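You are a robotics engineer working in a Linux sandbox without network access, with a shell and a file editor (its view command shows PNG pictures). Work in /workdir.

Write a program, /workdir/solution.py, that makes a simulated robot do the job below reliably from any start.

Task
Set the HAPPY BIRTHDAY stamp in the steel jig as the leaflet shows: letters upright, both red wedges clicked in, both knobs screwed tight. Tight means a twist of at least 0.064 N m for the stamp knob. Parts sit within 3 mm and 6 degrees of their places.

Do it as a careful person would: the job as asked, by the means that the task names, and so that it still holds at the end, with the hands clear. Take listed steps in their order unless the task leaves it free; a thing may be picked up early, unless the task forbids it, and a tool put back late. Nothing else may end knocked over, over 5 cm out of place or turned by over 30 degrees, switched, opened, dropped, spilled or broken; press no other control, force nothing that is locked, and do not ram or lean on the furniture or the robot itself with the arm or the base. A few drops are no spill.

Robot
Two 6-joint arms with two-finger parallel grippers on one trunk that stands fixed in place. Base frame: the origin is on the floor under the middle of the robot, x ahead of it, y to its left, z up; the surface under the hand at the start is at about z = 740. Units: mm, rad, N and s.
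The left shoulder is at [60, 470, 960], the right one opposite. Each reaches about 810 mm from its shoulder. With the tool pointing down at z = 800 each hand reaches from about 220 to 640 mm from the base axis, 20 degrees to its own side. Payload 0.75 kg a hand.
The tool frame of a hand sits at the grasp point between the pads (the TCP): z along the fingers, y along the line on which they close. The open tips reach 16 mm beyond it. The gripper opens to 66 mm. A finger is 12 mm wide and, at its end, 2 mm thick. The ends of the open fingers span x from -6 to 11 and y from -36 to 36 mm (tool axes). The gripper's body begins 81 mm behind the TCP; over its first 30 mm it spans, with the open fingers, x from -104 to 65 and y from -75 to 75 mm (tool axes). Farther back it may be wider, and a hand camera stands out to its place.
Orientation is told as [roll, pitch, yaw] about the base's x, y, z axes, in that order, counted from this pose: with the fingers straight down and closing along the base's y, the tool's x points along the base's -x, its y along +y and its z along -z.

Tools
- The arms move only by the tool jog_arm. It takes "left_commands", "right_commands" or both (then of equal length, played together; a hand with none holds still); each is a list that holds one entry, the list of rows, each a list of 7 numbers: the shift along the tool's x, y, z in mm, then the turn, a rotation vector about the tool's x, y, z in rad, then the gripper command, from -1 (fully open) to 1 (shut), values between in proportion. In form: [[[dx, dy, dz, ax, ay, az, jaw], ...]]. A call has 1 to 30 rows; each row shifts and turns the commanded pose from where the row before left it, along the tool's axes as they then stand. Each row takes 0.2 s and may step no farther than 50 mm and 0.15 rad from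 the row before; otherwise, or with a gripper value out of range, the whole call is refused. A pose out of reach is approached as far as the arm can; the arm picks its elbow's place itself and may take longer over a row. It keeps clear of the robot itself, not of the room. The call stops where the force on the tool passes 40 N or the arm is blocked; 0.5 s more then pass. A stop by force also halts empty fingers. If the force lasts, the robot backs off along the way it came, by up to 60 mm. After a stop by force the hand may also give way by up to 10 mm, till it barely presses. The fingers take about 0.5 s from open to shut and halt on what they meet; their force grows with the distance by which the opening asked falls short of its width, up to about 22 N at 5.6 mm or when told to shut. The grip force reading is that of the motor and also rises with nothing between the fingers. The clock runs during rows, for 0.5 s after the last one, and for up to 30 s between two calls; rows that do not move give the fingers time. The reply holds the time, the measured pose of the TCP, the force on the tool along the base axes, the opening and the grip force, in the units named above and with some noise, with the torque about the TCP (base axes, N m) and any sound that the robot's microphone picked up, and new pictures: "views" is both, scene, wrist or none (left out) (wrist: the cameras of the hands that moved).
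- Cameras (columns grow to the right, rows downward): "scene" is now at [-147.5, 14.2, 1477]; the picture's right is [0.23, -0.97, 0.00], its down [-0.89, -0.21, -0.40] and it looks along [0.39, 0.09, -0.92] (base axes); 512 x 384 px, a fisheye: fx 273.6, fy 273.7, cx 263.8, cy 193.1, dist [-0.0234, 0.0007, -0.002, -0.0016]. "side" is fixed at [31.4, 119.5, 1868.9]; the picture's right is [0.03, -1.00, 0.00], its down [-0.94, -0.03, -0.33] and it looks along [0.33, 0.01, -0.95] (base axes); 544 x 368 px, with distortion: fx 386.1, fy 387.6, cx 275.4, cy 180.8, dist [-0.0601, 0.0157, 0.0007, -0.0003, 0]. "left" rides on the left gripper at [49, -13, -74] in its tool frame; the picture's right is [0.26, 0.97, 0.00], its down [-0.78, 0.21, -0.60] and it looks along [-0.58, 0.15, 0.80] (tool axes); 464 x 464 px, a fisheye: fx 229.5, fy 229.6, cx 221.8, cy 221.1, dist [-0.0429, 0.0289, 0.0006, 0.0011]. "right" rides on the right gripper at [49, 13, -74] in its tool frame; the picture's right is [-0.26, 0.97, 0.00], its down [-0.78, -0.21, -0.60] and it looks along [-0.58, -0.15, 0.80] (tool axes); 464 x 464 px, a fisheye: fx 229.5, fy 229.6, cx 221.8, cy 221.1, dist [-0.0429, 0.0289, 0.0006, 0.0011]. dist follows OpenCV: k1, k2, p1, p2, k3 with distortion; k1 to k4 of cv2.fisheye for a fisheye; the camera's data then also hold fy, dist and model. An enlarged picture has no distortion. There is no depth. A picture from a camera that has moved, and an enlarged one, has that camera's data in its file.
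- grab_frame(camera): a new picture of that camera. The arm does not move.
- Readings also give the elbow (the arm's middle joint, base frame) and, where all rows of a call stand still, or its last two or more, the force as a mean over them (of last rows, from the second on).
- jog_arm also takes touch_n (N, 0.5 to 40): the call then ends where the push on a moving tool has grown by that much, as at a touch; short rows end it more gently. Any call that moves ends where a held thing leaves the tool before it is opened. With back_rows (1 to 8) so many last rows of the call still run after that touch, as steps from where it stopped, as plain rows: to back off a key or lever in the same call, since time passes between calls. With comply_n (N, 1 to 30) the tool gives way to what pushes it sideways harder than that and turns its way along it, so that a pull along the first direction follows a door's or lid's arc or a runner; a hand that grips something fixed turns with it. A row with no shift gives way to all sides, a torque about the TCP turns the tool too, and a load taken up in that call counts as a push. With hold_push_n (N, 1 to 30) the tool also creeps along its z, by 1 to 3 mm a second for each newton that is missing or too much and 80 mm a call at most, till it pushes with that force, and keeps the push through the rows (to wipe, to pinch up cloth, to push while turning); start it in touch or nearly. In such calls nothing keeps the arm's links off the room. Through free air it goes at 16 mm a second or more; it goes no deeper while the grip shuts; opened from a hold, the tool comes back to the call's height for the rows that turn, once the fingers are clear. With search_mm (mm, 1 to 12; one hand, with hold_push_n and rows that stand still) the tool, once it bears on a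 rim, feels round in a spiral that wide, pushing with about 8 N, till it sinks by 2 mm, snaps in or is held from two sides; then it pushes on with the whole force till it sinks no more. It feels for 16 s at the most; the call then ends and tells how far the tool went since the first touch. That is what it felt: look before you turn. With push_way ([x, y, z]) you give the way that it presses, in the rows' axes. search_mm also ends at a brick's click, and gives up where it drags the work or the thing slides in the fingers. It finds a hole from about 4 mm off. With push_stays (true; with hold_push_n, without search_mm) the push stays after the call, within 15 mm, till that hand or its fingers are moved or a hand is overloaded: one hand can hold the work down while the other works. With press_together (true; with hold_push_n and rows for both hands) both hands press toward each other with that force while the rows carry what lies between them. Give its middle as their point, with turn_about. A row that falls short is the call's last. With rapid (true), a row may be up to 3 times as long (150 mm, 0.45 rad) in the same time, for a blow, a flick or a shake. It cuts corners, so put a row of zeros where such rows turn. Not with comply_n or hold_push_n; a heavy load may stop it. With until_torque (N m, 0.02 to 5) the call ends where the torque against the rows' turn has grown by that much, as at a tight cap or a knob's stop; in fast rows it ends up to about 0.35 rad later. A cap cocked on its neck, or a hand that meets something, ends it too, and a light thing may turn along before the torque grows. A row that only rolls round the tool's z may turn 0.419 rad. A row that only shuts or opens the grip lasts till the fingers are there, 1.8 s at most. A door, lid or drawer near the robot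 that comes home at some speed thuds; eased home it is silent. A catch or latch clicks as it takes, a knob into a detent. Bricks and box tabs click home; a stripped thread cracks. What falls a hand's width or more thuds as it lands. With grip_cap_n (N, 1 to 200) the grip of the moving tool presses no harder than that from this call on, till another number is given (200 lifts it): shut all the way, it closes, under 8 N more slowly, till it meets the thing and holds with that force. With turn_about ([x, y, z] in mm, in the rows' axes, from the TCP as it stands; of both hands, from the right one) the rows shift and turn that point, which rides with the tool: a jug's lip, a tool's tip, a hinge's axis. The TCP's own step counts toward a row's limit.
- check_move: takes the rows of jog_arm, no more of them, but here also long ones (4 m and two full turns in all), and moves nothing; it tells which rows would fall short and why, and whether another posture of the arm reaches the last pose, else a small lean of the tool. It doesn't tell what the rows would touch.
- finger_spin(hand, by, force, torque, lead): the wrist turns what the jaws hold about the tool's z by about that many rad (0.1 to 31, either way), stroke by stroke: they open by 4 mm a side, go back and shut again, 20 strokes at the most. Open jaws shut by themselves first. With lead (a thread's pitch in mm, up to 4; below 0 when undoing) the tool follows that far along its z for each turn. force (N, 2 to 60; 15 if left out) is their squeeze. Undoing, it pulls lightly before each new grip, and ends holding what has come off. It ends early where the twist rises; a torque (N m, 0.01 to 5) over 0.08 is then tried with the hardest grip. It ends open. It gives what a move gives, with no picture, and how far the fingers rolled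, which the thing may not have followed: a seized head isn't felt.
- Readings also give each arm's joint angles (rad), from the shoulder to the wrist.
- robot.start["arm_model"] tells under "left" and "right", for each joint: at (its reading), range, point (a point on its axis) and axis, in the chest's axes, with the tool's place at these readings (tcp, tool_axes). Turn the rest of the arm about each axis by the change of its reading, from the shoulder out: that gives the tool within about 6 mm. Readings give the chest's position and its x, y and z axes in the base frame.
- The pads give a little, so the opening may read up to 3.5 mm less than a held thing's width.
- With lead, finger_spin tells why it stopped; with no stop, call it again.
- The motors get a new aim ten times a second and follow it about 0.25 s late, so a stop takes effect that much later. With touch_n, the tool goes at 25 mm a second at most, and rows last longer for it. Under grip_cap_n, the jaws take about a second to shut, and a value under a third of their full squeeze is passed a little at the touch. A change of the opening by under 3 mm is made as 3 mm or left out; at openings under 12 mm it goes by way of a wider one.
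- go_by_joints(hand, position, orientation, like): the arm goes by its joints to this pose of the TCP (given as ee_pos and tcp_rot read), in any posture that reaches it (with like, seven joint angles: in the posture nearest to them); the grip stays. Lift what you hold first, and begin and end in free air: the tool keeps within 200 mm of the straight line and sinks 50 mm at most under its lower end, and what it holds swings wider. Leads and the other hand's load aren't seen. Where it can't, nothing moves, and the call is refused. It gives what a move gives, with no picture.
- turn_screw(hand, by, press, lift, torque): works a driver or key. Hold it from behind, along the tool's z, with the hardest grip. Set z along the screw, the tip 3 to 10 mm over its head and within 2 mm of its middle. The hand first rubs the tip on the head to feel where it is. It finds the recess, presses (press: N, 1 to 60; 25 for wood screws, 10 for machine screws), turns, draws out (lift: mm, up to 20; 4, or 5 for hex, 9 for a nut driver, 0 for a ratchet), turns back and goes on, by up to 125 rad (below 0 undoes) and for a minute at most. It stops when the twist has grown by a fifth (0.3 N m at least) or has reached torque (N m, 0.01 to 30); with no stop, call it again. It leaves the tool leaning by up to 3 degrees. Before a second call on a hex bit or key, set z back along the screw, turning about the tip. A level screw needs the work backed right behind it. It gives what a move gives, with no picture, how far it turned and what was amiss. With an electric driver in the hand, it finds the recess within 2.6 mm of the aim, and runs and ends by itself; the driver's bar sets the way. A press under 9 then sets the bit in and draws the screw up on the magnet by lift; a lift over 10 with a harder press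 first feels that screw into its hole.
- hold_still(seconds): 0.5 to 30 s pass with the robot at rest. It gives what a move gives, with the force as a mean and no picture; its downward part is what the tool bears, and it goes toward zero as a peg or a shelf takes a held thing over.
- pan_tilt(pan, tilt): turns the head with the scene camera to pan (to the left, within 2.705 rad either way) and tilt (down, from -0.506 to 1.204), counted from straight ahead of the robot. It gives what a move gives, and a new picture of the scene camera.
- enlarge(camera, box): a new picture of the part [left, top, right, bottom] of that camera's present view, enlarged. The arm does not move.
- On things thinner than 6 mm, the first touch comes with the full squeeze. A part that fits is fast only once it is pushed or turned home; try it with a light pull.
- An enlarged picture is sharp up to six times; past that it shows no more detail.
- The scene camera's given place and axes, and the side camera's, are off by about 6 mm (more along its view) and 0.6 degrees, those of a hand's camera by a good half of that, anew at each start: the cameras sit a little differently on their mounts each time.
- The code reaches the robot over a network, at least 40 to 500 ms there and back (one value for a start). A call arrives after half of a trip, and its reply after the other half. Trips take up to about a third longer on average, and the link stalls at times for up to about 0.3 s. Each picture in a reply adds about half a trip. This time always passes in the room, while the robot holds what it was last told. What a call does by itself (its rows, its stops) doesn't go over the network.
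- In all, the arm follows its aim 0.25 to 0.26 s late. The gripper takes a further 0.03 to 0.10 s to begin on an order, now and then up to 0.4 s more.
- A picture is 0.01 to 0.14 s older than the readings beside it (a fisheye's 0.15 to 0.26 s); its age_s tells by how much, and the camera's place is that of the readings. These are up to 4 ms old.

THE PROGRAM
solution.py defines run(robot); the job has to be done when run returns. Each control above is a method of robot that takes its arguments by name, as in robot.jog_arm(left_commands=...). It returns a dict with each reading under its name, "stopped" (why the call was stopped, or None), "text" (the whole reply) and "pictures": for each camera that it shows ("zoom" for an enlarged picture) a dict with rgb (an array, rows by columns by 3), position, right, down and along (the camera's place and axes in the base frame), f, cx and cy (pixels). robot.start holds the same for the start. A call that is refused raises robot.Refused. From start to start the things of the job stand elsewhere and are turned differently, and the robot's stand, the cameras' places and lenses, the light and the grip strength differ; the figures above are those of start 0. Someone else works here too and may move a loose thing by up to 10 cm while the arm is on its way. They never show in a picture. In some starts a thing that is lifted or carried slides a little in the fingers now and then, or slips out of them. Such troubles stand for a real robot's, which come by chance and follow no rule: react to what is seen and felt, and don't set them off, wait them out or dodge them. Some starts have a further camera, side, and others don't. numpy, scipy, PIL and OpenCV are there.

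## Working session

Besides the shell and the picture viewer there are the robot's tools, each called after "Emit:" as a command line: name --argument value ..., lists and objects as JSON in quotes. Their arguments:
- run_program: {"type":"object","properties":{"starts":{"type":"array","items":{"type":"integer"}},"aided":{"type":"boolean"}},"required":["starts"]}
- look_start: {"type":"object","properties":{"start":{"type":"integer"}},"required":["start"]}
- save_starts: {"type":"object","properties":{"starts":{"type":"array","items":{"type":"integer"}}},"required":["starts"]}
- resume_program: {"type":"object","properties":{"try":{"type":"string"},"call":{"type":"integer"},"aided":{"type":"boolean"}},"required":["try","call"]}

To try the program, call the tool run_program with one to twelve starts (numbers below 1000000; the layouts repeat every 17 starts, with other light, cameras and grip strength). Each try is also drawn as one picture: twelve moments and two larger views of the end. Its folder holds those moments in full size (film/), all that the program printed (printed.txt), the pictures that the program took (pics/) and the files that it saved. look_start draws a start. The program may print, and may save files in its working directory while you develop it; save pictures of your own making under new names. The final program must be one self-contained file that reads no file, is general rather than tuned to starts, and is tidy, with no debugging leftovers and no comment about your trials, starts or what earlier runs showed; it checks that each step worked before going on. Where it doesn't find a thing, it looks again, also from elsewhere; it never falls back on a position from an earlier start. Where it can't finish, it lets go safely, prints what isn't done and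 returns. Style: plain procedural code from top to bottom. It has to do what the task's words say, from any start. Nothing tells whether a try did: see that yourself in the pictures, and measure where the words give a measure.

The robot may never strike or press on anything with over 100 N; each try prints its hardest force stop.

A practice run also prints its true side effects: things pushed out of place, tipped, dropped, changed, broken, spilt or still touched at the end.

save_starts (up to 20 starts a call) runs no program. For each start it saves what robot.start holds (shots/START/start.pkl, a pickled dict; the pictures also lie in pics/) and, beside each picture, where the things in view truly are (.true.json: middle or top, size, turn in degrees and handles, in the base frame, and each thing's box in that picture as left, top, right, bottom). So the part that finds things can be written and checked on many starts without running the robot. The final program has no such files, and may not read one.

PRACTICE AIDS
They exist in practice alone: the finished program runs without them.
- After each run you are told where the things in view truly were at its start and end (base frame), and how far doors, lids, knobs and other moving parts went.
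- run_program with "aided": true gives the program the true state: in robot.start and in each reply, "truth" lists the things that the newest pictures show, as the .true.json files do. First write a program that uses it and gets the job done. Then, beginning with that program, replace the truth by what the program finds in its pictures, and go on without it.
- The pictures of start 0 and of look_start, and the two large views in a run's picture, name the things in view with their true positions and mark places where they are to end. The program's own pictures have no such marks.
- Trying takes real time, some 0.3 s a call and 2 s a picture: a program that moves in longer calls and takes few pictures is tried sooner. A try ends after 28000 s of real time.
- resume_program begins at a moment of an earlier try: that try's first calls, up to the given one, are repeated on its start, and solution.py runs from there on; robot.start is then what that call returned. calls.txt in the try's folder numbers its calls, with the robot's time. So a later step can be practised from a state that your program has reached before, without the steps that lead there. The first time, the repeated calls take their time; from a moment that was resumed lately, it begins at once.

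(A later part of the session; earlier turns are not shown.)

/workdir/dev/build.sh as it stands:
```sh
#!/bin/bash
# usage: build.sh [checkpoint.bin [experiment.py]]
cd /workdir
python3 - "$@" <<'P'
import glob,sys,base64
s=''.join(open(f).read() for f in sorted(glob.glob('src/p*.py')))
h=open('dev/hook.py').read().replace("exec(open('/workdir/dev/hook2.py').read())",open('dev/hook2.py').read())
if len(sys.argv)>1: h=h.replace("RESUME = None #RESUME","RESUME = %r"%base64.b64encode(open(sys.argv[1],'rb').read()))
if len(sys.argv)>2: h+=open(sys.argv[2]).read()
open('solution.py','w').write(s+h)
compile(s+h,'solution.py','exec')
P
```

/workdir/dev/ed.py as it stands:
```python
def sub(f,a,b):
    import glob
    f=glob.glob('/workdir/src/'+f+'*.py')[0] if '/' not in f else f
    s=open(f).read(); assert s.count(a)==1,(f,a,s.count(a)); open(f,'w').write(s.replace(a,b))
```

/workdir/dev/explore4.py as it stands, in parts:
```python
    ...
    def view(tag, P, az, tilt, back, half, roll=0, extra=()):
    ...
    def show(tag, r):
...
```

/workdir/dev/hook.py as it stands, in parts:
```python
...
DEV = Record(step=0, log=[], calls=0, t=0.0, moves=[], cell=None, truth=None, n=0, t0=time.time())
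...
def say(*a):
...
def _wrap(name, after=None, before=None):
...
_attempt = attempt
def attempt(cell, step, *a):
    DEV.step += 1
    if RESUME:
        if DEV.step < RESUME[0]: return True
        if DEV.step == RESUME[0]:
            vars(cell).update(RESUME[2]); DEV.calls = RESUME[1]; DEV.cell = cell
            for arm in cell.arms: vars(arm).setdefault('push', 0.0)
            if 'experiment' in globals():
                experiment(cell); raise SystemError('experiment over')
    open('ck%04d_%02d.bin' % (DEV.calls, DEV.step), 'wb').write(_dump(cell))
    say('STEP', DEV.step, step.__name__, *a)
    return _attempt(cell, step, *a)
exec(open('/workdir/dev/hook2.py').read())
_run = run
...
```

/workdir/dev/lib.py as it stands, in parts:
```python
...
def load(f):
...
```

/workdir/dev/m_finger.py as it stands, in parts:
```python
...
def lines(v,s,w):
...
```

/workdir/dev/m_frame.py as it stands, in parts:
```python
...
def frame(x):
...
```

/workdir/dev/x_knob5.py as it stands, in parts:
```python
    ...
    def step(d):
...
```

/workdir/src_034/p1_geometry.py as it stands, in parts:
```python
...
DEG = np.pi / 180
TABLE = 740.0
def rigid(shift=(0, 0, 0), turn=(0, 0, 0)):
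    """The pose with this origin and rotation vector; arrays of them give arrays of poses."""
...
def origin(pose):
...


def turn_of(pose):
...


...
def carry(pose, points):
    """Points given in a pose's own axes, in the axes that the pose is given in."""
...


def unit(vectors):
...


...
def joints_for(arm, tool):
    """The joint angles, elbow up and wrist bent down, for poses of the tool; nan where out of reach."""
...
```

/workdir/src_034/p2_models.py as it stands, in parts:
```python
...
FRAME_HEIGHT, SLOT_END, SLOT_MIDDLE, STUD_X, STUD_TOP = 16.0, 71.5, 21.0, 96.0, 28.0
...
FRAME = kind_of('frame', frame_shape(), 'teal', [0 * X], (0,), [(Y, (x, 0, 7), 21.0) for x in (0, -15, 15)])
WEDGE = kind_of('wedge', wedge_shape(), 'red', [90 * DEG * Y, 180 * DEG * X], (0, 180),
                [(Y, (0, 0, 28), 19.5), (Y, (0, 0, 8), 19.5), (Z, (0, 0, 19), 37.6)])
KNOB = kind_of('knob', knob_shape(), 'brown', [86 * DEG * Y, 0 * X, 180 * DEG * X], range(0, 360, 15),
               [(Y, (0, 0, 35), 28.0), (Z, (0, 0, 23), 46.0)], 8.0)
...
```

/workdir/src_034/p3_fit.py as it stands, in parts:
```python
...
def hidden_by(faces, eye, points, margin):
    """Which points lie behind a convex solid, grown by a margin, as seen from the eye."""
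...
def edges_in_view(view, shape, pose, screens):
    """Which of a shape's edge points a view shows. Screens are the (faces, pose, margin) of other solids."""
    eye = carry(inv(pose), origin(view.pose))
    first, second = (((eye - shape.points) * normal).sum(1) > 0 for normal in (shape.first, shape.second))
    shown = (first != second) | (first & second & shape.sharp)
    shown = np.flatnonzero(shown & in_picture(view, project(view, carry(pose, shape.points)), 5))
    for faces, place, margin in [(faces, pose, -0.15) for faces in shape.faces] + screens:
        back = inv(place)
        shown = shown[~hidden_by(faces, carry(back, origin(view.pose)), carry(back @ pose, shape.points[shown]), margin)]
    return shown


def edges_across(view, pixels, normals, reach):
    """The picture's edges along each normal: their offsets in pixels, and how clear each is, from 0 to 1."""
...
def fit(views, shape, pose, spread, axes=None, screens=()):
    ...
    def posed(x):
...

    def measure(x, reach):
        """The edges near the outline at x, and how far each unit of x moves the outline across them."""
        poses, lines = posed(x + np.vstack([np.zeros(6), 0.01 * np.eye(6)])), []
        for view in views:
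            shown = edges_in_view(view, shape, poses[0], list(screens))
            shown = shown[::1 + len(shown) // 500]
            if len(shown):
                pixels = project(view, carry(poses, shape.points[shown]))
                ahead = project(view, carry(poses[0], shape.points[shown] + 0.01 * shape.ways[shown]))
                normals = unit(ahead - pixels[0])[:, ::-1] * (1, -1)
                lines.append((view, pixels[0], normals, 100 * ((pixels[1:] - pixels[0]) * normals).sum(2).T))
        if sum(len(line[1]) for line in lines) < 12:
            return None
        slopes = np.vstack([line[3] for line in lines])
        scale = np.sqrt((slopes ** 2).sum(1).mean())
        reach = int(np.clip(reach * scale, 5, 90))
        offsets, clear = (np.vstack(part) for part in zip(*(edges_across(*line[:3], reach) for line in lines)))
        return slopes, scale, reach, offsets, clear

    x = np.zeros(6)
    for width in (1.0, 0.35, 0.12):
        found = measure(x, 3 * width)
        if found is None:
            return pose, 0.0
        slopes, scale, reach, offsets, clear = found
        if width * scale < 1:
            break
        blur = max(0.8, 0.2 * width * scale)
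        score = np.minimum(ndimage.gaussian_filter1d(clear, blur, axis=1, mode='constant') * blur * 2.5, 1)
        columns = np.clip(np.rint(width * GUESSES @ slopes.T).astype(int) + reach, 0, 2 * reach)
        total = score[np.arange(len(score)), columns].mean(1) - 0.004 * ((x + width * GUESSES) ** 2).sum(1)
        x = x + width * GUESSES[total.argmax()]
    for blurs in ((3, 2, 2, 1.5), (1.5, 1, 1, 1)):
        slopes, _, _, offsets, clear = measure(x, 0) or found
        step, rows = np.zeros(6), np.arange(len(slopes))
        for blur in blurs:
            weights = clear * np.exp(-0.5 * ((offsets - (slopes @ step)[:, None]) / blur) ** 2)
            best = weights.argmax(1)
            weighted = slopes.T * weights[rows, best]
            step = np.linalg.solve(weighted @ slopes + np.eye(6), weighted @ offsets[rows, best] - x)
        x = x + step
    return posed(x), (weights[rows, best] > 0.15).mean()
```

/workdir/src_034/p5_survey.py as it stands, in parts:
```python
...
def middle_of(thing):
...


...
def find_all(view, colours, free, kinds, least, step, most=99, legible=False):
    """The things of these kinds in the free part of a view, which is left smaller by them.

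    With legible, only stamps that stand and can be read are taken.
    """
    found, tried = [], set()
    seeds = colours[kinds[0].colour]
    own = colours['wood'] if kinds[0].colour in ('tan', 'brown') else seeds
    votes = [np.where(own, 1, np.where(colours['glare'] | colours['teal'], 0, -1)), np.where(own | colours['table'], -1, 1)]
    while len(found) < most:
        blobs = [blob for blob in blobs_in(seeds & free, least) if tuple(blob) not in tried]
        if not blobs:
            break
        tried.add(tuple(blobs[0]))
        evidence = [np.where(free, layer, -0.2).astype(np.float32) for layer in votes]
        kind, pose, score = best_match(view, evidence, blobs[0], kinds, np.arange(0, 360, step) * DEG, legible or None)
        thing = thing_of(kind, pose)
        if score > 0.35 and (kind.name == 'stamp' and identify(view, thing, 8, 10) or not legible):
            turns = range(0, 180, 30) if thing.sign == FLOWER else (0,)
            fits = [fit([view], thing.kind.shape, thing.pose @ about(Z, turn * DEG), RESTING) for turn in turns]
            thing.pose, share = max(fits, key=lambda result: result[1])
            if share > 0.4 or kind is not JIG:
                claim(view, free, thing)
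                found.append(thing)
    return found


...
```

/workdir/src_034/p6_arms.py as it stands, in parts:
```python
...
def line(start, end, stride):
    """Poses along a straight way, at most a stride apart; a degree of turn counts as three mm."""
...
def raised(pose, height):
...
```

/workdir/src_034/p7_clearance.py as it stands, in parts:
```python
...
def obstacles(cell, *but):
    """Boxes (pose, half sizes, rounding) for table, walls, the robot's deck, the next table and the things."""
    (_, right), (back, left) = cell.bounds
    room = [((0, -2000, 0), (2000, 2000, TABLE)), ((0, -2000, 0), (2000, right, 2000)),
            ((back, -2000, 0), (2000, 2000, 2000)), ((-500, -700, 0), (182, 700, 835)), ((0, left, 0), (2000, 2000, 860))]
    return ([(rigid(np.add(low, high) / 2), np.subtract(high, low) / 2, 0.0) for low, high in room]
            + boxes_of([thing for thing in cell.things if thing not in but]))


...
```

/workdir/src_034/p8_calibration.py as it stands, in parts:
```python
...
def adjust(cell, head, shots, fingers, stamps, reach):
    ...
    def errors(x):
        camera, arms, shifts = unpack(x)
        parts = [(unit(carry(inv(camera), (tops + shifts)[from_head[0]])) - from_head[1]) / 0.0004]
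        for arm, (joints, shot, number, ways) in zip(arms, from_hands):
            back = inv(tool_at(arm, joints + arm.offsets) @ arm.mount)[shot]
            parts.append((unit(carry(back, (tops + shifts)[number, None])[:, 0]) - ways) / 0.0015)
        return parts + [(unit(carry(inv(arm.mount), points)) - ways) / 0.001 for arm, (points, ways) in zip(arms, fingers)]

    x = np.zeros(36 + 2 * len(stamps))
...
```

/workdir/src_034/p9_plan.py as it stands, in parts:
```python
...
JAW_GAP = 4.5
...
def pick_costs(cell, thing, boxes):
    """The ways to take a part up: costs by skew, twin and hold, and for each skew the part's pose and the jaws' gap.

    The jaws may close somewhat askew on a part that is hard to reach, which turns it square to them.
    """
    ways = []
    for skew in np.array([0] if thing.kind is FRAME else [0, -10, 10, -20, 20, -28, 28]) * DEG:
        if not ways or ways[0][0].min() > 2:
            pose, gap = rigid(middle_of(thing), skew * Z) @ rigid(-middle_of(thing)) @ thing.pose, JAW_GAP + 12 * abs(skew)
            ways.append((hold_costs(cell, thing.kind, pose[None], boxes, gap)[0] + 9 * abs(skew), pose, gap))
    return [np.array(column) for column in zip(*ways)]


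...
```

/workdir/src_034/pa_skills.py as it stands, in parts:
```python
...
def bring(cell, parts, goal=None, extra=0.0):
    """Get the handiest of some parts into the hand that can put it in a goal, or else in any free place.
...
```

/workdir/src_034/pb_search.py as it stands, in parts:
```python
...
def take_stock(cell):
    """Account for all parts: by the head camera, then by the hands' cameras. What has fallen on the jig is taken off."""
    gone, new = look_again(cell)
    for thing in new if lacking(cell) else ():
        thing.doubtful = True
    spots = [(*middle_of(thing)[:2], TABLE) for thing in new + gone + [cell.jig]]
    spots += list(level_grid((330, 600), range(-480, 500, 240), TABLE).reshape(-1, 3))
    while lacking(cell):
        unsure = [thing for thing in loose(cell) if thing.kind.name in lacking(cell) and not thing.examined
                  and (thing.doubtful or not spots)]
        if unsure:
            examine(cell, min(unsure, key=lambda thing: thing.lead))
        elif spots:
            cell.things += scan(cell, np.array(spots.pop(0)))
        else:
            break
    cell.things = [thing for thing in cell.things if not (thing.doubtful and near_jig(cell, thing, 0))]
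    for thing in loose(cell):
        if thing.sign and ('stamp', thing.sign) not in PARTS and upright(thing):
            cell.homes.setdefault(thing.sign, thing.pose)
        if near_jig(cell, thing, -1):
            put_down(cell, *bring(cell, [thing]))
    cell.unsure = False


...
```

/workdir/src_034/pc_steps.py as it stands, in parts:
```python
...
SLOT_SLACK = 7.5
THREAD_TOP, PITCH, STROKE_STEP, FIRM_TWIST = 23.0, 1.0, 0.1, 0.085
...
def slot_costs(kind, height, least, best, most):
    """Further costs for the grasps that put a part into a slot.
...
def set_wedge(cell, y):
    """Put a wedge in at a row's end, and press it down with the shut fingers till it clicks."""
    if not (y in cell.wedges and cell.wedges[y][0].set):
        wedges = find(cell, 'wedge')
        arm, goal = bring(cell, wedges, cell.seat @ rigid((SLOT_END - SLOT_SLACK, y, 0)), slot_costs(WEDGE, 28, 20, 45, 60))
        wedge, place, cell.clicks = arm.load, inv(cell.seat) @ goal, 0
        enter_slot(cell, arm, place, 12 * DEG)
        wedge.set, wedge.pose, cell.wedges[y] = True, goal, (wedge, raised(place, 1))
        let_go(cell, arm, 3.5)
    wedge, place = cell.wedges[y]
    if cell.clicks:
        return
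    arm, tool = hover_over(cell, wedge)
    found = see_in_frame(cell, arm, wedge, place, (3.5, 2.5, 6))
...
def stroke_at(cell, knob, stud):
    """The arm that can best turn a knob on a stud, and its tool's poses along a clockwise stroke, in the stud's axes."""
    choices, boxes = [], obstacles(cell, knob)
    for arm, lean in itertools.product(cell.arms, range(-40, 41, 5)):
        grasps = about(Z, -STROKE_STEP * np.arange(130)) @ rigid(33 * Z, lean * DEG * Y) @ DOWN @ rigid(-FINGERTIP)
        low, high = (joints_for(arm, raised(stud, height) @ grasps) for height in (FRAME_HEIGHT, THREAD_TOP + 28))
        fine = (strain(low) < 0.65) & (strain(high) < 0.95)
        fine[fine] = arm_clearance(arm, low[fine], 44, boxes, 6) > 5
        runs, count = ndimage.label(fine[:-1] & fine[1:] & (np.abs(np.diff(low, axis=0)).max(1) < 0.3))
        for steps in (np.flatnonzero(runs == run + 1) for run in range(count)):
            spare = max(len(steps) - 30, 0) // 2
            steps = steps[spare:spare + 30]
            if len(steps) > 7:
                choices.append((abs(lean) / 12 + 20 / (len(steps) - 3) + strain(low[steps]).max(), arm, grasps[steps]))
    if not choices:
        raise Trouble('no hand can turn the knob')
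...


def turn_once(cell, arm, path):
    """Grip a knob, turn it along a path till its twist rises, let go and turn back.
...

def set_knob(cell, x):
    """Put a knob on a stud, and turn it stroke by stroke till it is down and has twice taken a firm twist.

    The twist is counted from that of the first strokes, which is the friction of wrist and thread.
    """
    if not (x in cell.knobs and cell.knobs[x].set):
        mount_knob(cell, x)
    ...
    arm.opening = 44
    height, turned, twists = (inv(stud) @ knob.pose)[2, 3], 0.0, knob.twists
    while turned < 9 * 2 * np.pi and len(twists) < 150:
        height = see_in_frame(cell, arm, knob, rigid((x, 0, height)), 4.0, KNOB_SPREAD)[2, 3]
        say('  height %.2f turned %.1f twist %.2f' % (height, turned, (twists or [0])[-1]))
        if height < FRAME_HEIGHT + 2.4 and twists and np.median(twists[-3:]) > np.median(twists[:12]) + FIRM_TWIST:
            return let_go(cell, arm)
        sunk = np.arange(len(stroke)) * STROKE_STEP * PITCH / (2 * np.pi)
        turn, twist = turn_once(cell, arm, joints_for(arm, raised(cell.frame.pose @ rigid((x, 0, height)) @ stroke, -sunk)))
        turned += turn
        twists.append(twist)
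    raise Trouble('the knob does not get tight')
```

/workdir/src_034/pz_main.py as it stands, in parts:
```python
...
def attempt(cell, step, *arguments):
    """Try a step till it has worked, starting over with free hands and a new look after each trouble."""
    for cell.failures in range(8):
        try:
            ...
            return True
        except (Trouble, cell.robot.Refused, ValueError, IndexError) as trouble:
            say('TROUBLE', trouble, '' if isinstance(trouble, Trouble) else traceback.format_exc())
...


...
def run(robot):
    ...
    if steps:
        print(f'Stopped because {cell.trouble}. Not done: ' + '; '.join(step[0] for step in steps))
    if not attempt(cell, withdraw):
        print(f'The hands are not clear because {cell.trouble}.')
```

```bash
cd /workdir && cat > /tmp/tidy.py <<'P'
exec(open('dev/ed.py').read())
import re
sub('p3', """        back = inv(place)
        shown = shown[~hidden_by(faces, carry(back, origin(view.pose)), carry(back @ pose, shape.points[shown]), margin)]
""", """        eye, points = carry(inv(place), origin(view.pose)), carry(inv(place) @ pose, shape.points[shown])
        shown = shown[~hidden_by(faces, eye, points, margin)]
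""")
sub('p3', "    def measure(x, reach):", "    def edges_near(x, reach):")
sub('p3', "        found = measure(x, 3 * width)", "        found = edges_near(x, 3 * width)")
sub('p3', "= measure(x, 0) or found", "= edges_near(x, 0) or found")
sub('p3', """        poses, lines = posed(x + np.vstack([np.zeros(6), 0.01 * np.eye(6)])), []""", """        poses, outlines = posed(x + np.vstack([np.zeros(6), 0.01 * np.eye(6)])), []""")
sub('p3', """                lines.append((view,""", """                outlines.append((view,""")
sub('p3', """        if sum(len(line[1]) for line in lines) < 12:
            return None
        slopes = np.vstack([line[3] for line in lines])
""", """        if sum(len(outline[1]) for outline in outlines) < 12:
            return None
        slopes = np.vstack([outline[3] for outline in outlines])
""")
sub('p3', """        offsets, clear = (np.vstack(part) for part in zip(*(edges_across(*line[:3], reach) for line in lines)))
""", """        offsets, clear = map(np.vstack, zip(*(edges_across(*outline[:3], reach) for outline in outlines)))
""")
sub('p5', """    votes = [np.where(own, 1, np.where(colours['glare'] | colours['teal'], 0, -1)), np.where(own | colours['table'], -1, 1)]
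""", """    votes = [np.where(own, 1, np.where(colours['glare'] | colours['teal'], 0, -1)),
             np.where(own | colours['table'], -1, 1)]
""")
sub('p7', """    room = [((0, -2000, 0), (2000, 2000, TABLE)), ((0, -2000, 0), (2000, right, 2000)),
            ((back, -2000, 0), (2000, 2000, 2000)), ((-500, -700, 0), (182, 700, 835)), ((0, left, 0), (2000, 2000, 860))]
""", """    room = [((0, -2000, 0), (2000, 2000, TABLE)),
            ((0, -2000, 0), (2000, right, 2000)), ((back, -2000, 0), (2000, 2000, 2000)),
            ((-500, -700, 0), (182, 700, 835)), ((0, left, 0), (2000, 2000, 860))]
""")
sub('p8', """        return parts + [(unit(carry(inv(arm.mount), points)) - ways) / 0.001 for arm, (points, ways) in zip(arms, fingers)]
""", """        for arm, (points, ways) in zip(arms, fingers):
            parts.append((unit(carry(inv(arm.mount), points)) - ways) / 0.001)
        return parts
""")
sub('p9', """            pose, gap = rigid(middle_of(thing), skew * Z) @ rigid(-middle_of(thing)) @ thing.pose, JAW_GAP + 12 * abs(skew)
""", """            pose = rigid(middle_of(thing), skew * Z) @ rigid(-middle_of(thing)) @ thing.pose
            gap = JAW_GAP + 12 * abs(skew)
""")
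sub('pb', '''    """Account for all parts: by the head camera, then by the hands' cameras. What has fallen on the jig is taken off."""
''', '''    """Account for all parts, by the head camera and then by the hands'. What has fallen on the jig is taken off."""
''')
sub('pc', """        arm, goal = bring(cell, wedges, cell.seat @ rigid((SLOT_END - SLOT_SLACK, y, 0)), slot_costs(WEDGE, 28, 20, 45, 60))
""", """        costs = slot_costs(WEDGE, 28, 20, 45, 60)
        arm, goal = bring(cell, wedges, cell.seat @ rigid((SLOT_END - SLOT_SLACK, y, 0)), costs)
""")
sub('pc', '''    """The arm that can best turn a knob on a stud, and its tool's poses along a clockwise stroke, in the stud's axes."""
''', '''    """The arm that can best turn a knob on a stud, and its tool's poses in the stud's axes along a clockwise stroke."""
''' .replace("The arm that can best turn a knob on a stud, and its tool's poses in the stud's axes along a clockwise stroke.", "The arm that can best turn a knob, and its tool's poses along a clockwise stroke in the stud's axes."))
sub('pc', """        runs, count = ndimage.label(""", """        spans, count = ndimage.label(""")
sub('pc', """(np.flatnonzero(runs == run + 1) for run in range(count))""", """(np.flatnonzero(spans == span + 1) for span in range(count))""")
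sub('pc', """        turn, twist = turn_once(cell, arm, joints_for(arm, raised(cell.frame.pose @ rigid((x, 0, height)) @ stroke, -sunk)))
        turned += turn
""", """        path = joints_for(arm, raised(cell.frame.pose @ rigid((x, 0, height)) @ stroke, -sunk))
        turn, twist = turn_once(cell, arm, path)
        total += turn
""")
sub('pc', "    height, turned, twists = ", "    height, total, twists = ")
sub('pc', "    while turned < 9 * 2 * np.pi", "    while total < 9 * 2 * np.pi")
for f in ('src/pc_steps.py','src/pz_main.py'):
    s=open(f).read()
    s=re.sub(r'(?m)^ +say\(.*\n','',s)
    open(f,'w').write(s)
P
python3 /tmp/tidy.py && python3 dev/unused.py && diff <(cat src_034/pc*.py src_034/pz*.py) <(cat src/pc*.py src/pz*.py) | grep '^<' | cut -c1-130
```

```text
unused top ['run']
twice []
claim unused {'free'}
unread fields []
long []
<         say('  LOWER', radius, origin(inv(goal) @ frame.pose), turn_of(inv(goal) @ frame.pose) / DEG)
<     say('  IN FRAME', origin(found) - origin(place), turn_of(inv(place) @ found) / DEG)
<         arm, goal = bring(cell, wedges, cell.seat @ rigid((SLOT_END - SLOT_SLACK, y, 0)), slot_costs(WEDGE, 28, 20, 45, 60))
<         say('PRESS', force, miss(arm, tool), reply[arm.name + '_ft_force'], turn_of(tool @ inv(arm.tool)) / DEG)
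<     """The arm that can best turn a knob on a stud, and its tool's poses along a clockwise stroke, in the stud's axes."""
<         runs, count = ndimage.label(fine[:-1] & fine[1:] & (np.abs(np.diff(low, axis=0)).max(1) < 0.3))
<         for steps in (np.flatnonzero(runs == run + 1) for run in range(count)):
<         say('  twist', twist)
<     say('STROKE', arm.name, len(stroke), np.arccos(min(1, -stroke[0, 2, 2])) / DEG)
<     height, turned, twists = (inv(stud) @ knob.pose)[2, 3], 0.0, knob.twists
<     while turned < 9 * 2 * np.pi and len(twists) < 150:
<         say('  height %.2f turned %.1f twist %.2f' % (height, turned, (twists or [0])[-1]))
<         turn, twist = turn_once(cell, arm, joints_for(arm, raised(cell.frame.pose @ rigid((x, 0, height)) @ stroke, -sunk)))
<         turned += turn
<         say('final', stamp.sign, likeness(view, stamp.pose, [stamp.sign], 4).max())
<             say('TROUBLE', trouble, '' if isinstance(trouble, Trouble) else traceback.format_exc())
```

```bash
cd /workdir && cat > /tmp/tidy2.py <<'P'
exec(open('dev/ed.py').read())
sub('pc', '''def set_knob(cell, x):
    """Put a knob on a stud, and turn it stroke by stroke till it is down and has twice taken a firm twist.

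    The twist is counted from that of the first strokes, which is the friction of wrist and thread.
    """
''', '''def tightness(knob):
    """The twist that a knob took in two of its last three strokes, beyond the friction that its first ones show."""
    return np.median(knob.twists[-3:]) - np.median(knob.twists[:12]) if knob.twists else 0.0


def set_knob(cell, x):
    """Put a knob on a stud, and turn it stroke by stroke till it is down and tight."""
''')
sub('pc', '''    height, total, twists = (inv(stud) @ knob.pose)[2, 3], 0.0, knob.twists
    while total < 9 * 2 * np.pi and len(twists) < 150:
''', '''    height, total = (inv(stud) @ knob.pose)[2, 3], 0.0
    while total < 9 * 2 * np.pi and len(knob.twists) < 150:
''')
sub('pc', "        if height < FRAME_HEIGHT + 2.4 and twists and np.median(twists[-3:]) > np.median(twists[:12]) + FIRM_TWIST:\n",
 "        if height < FRAME_HEIGHT + 2.4 and tightness(knob) > FIRM_TWIST:\n")
sub('pc', "        twists.append(twist)", "        knob.twists.append(twist)")
sub('pz', '''    """Try a step till it has worked, starting over with free hands and a new look after each trouble."""
''', '''    """Try a step till it has worked, starting over with free hands and a new look after whatever has gone wrong."""
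''')
sub('pz', "        except (Trouble, cell.robot.Refused, ValueError, IndexError) as trouble:", "        except Exception as trouble:")
sub('pz', '''for step in steps))
''', '''for step in steps))
    else:
        twists = ' and '.join(f'{tightness(knob):.2f}' for knob in cell.knobs.values())
        print(f'The stamp is set: both wedges have clicked in, and the knobs have taken {twists} N m.')
''')
sub('/workdir/dev/hook.py', '''    return _attempt(cell, step, *a)
''', '''    def logged(*b):
        try: return step(*b)
        except Exception as e:
            say('TROUBLE', e, '' if isinstance(e, Trouble) else traceback.format_exc()); raise
    return _attempt(cell, logged, *a)
''')
open('dev/hook2.py','a').write('''
_free_hands = free_hands
def free_hands(cell):
    try: return _free_hands(cell)
    except Exception as e:
        say('TROUBLE in free_hands', e, '' if isinstance(e, Trouble) else traceback.format_exc()); raise
DEV.turned, DEV.twist = 0.0, 0.0
def _stroked(r, b, cell, knob, stud):
    DEV.turned, DEV.twist = 0.0, 0.0
    say('STROKE', r[0].name, len(r[1]), np.arccos(min(1, -r[1][0, 2, 2])) / DEG)
_wrap('stroke_at', _stroked)
def _turned(r, b, *a): DEV.turned += r[0]; DEV.twist = r[1]
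_wrap('turn_once', _turned)
def _in_frame(found, b, cell, arm, thing, place, *a):
    say('  IN FRAME', origin(found) - origin(place), turn_of(inv(place) @ found) / DEG)
    if thing.kind is KNOB and thing.set: say('  height %.2f turned %.1f twist %.2f' % (found[2, 3], DEV.turned, DEV.twist))
_wrap('see_in_frame', _in_frame)
_wrap('feel_round', lambda r, b, cell, arm, tool, radius: say('  LOWER', radius) if arm.load.kind is FRAME else None)
_wrap('follow', lambda r, b, cell, arm, path, **k: say('PRESS', k['push'], r[arm.name + '_ft_force']) if k.get('push', 0) > 4 else None)
''')
P
python3 /tmp/tidy2.py && python3 dev/unused.py && dev/build.sh && sed -n 1,200p src/pz*.py | tail -40
```

```text
unused top ['run']
twice []
claim unused {'free'}
unread fields []
long []


def attempt(cell, step, *arguments):
    """Try a step till it has worked, starting over with free hands and a new look after whatever has gone wrong."""
    for cell.failures in range(8):
        try:
            if cell.failures:
                free_hands(cell)
            step(cell, *arguments)
            return True
        except Exception as trouble:
            cell.trouble, cell.unsure = str(trouble), True
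    return False


def withdraw(cell):
    free_hands(cell)
    park(cell, *cell.arms)


def run(robot):
    cell = Record(robot=robot, arms=[arm_of(robot.start, name) for name in SIDES], head_error=np.eye(4),
                  bounds=((200, -640), (900, 700)), things=[], unsure=True, homes={}, shifted=set(),
                  jig=None, frame=None, seat=None, rows={y: [] for y in ROWS}, wedges={}, knobs={}, clicks=0,
                  random=np.random.default_rng(0), failures=0, trouble=None)
    steps = [('calibrating', calibrate), ('getting the parts within reach', fetch_hemmed_in),
             ('putting the frame into the jig', set_frame)]
    steps += [(f'setting {sign} in {row}', set_stamp, y, k) for y, row in ROWS.items() for k, sign in enumerate(row)]
    steps += [(f'clicking the wedge in after {row}', set_wedge, y) for y, row in ROWS.items()]
    steps += [(f'screwing the {name} knob tight', set_knob, -side * STUD_X) for name, side in SIDES.items()]
    steps += [('leaving the spare stamps as they were', restore_spares), ('checking the rows', check_rows)]
    while steps and attempt(cell, *steps[0][1:]):
        steps.pop(0)
    if steps:
        print(f'Stopped because {cell.trouble}. Not done: ' + '; '.join(step[0] for step in steps))
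    else:
        twists = ' and '.join(f'{tightness(knob):.2f}' for knob in cell.knobs.values())
        print(f'The stamp is set: both wedges have clicked in, and the knobs have taken {twists} N m.')
    if not attempt(cell, withdraw):
        print(f'The hands are not clear because {cell.trouble}.')
```

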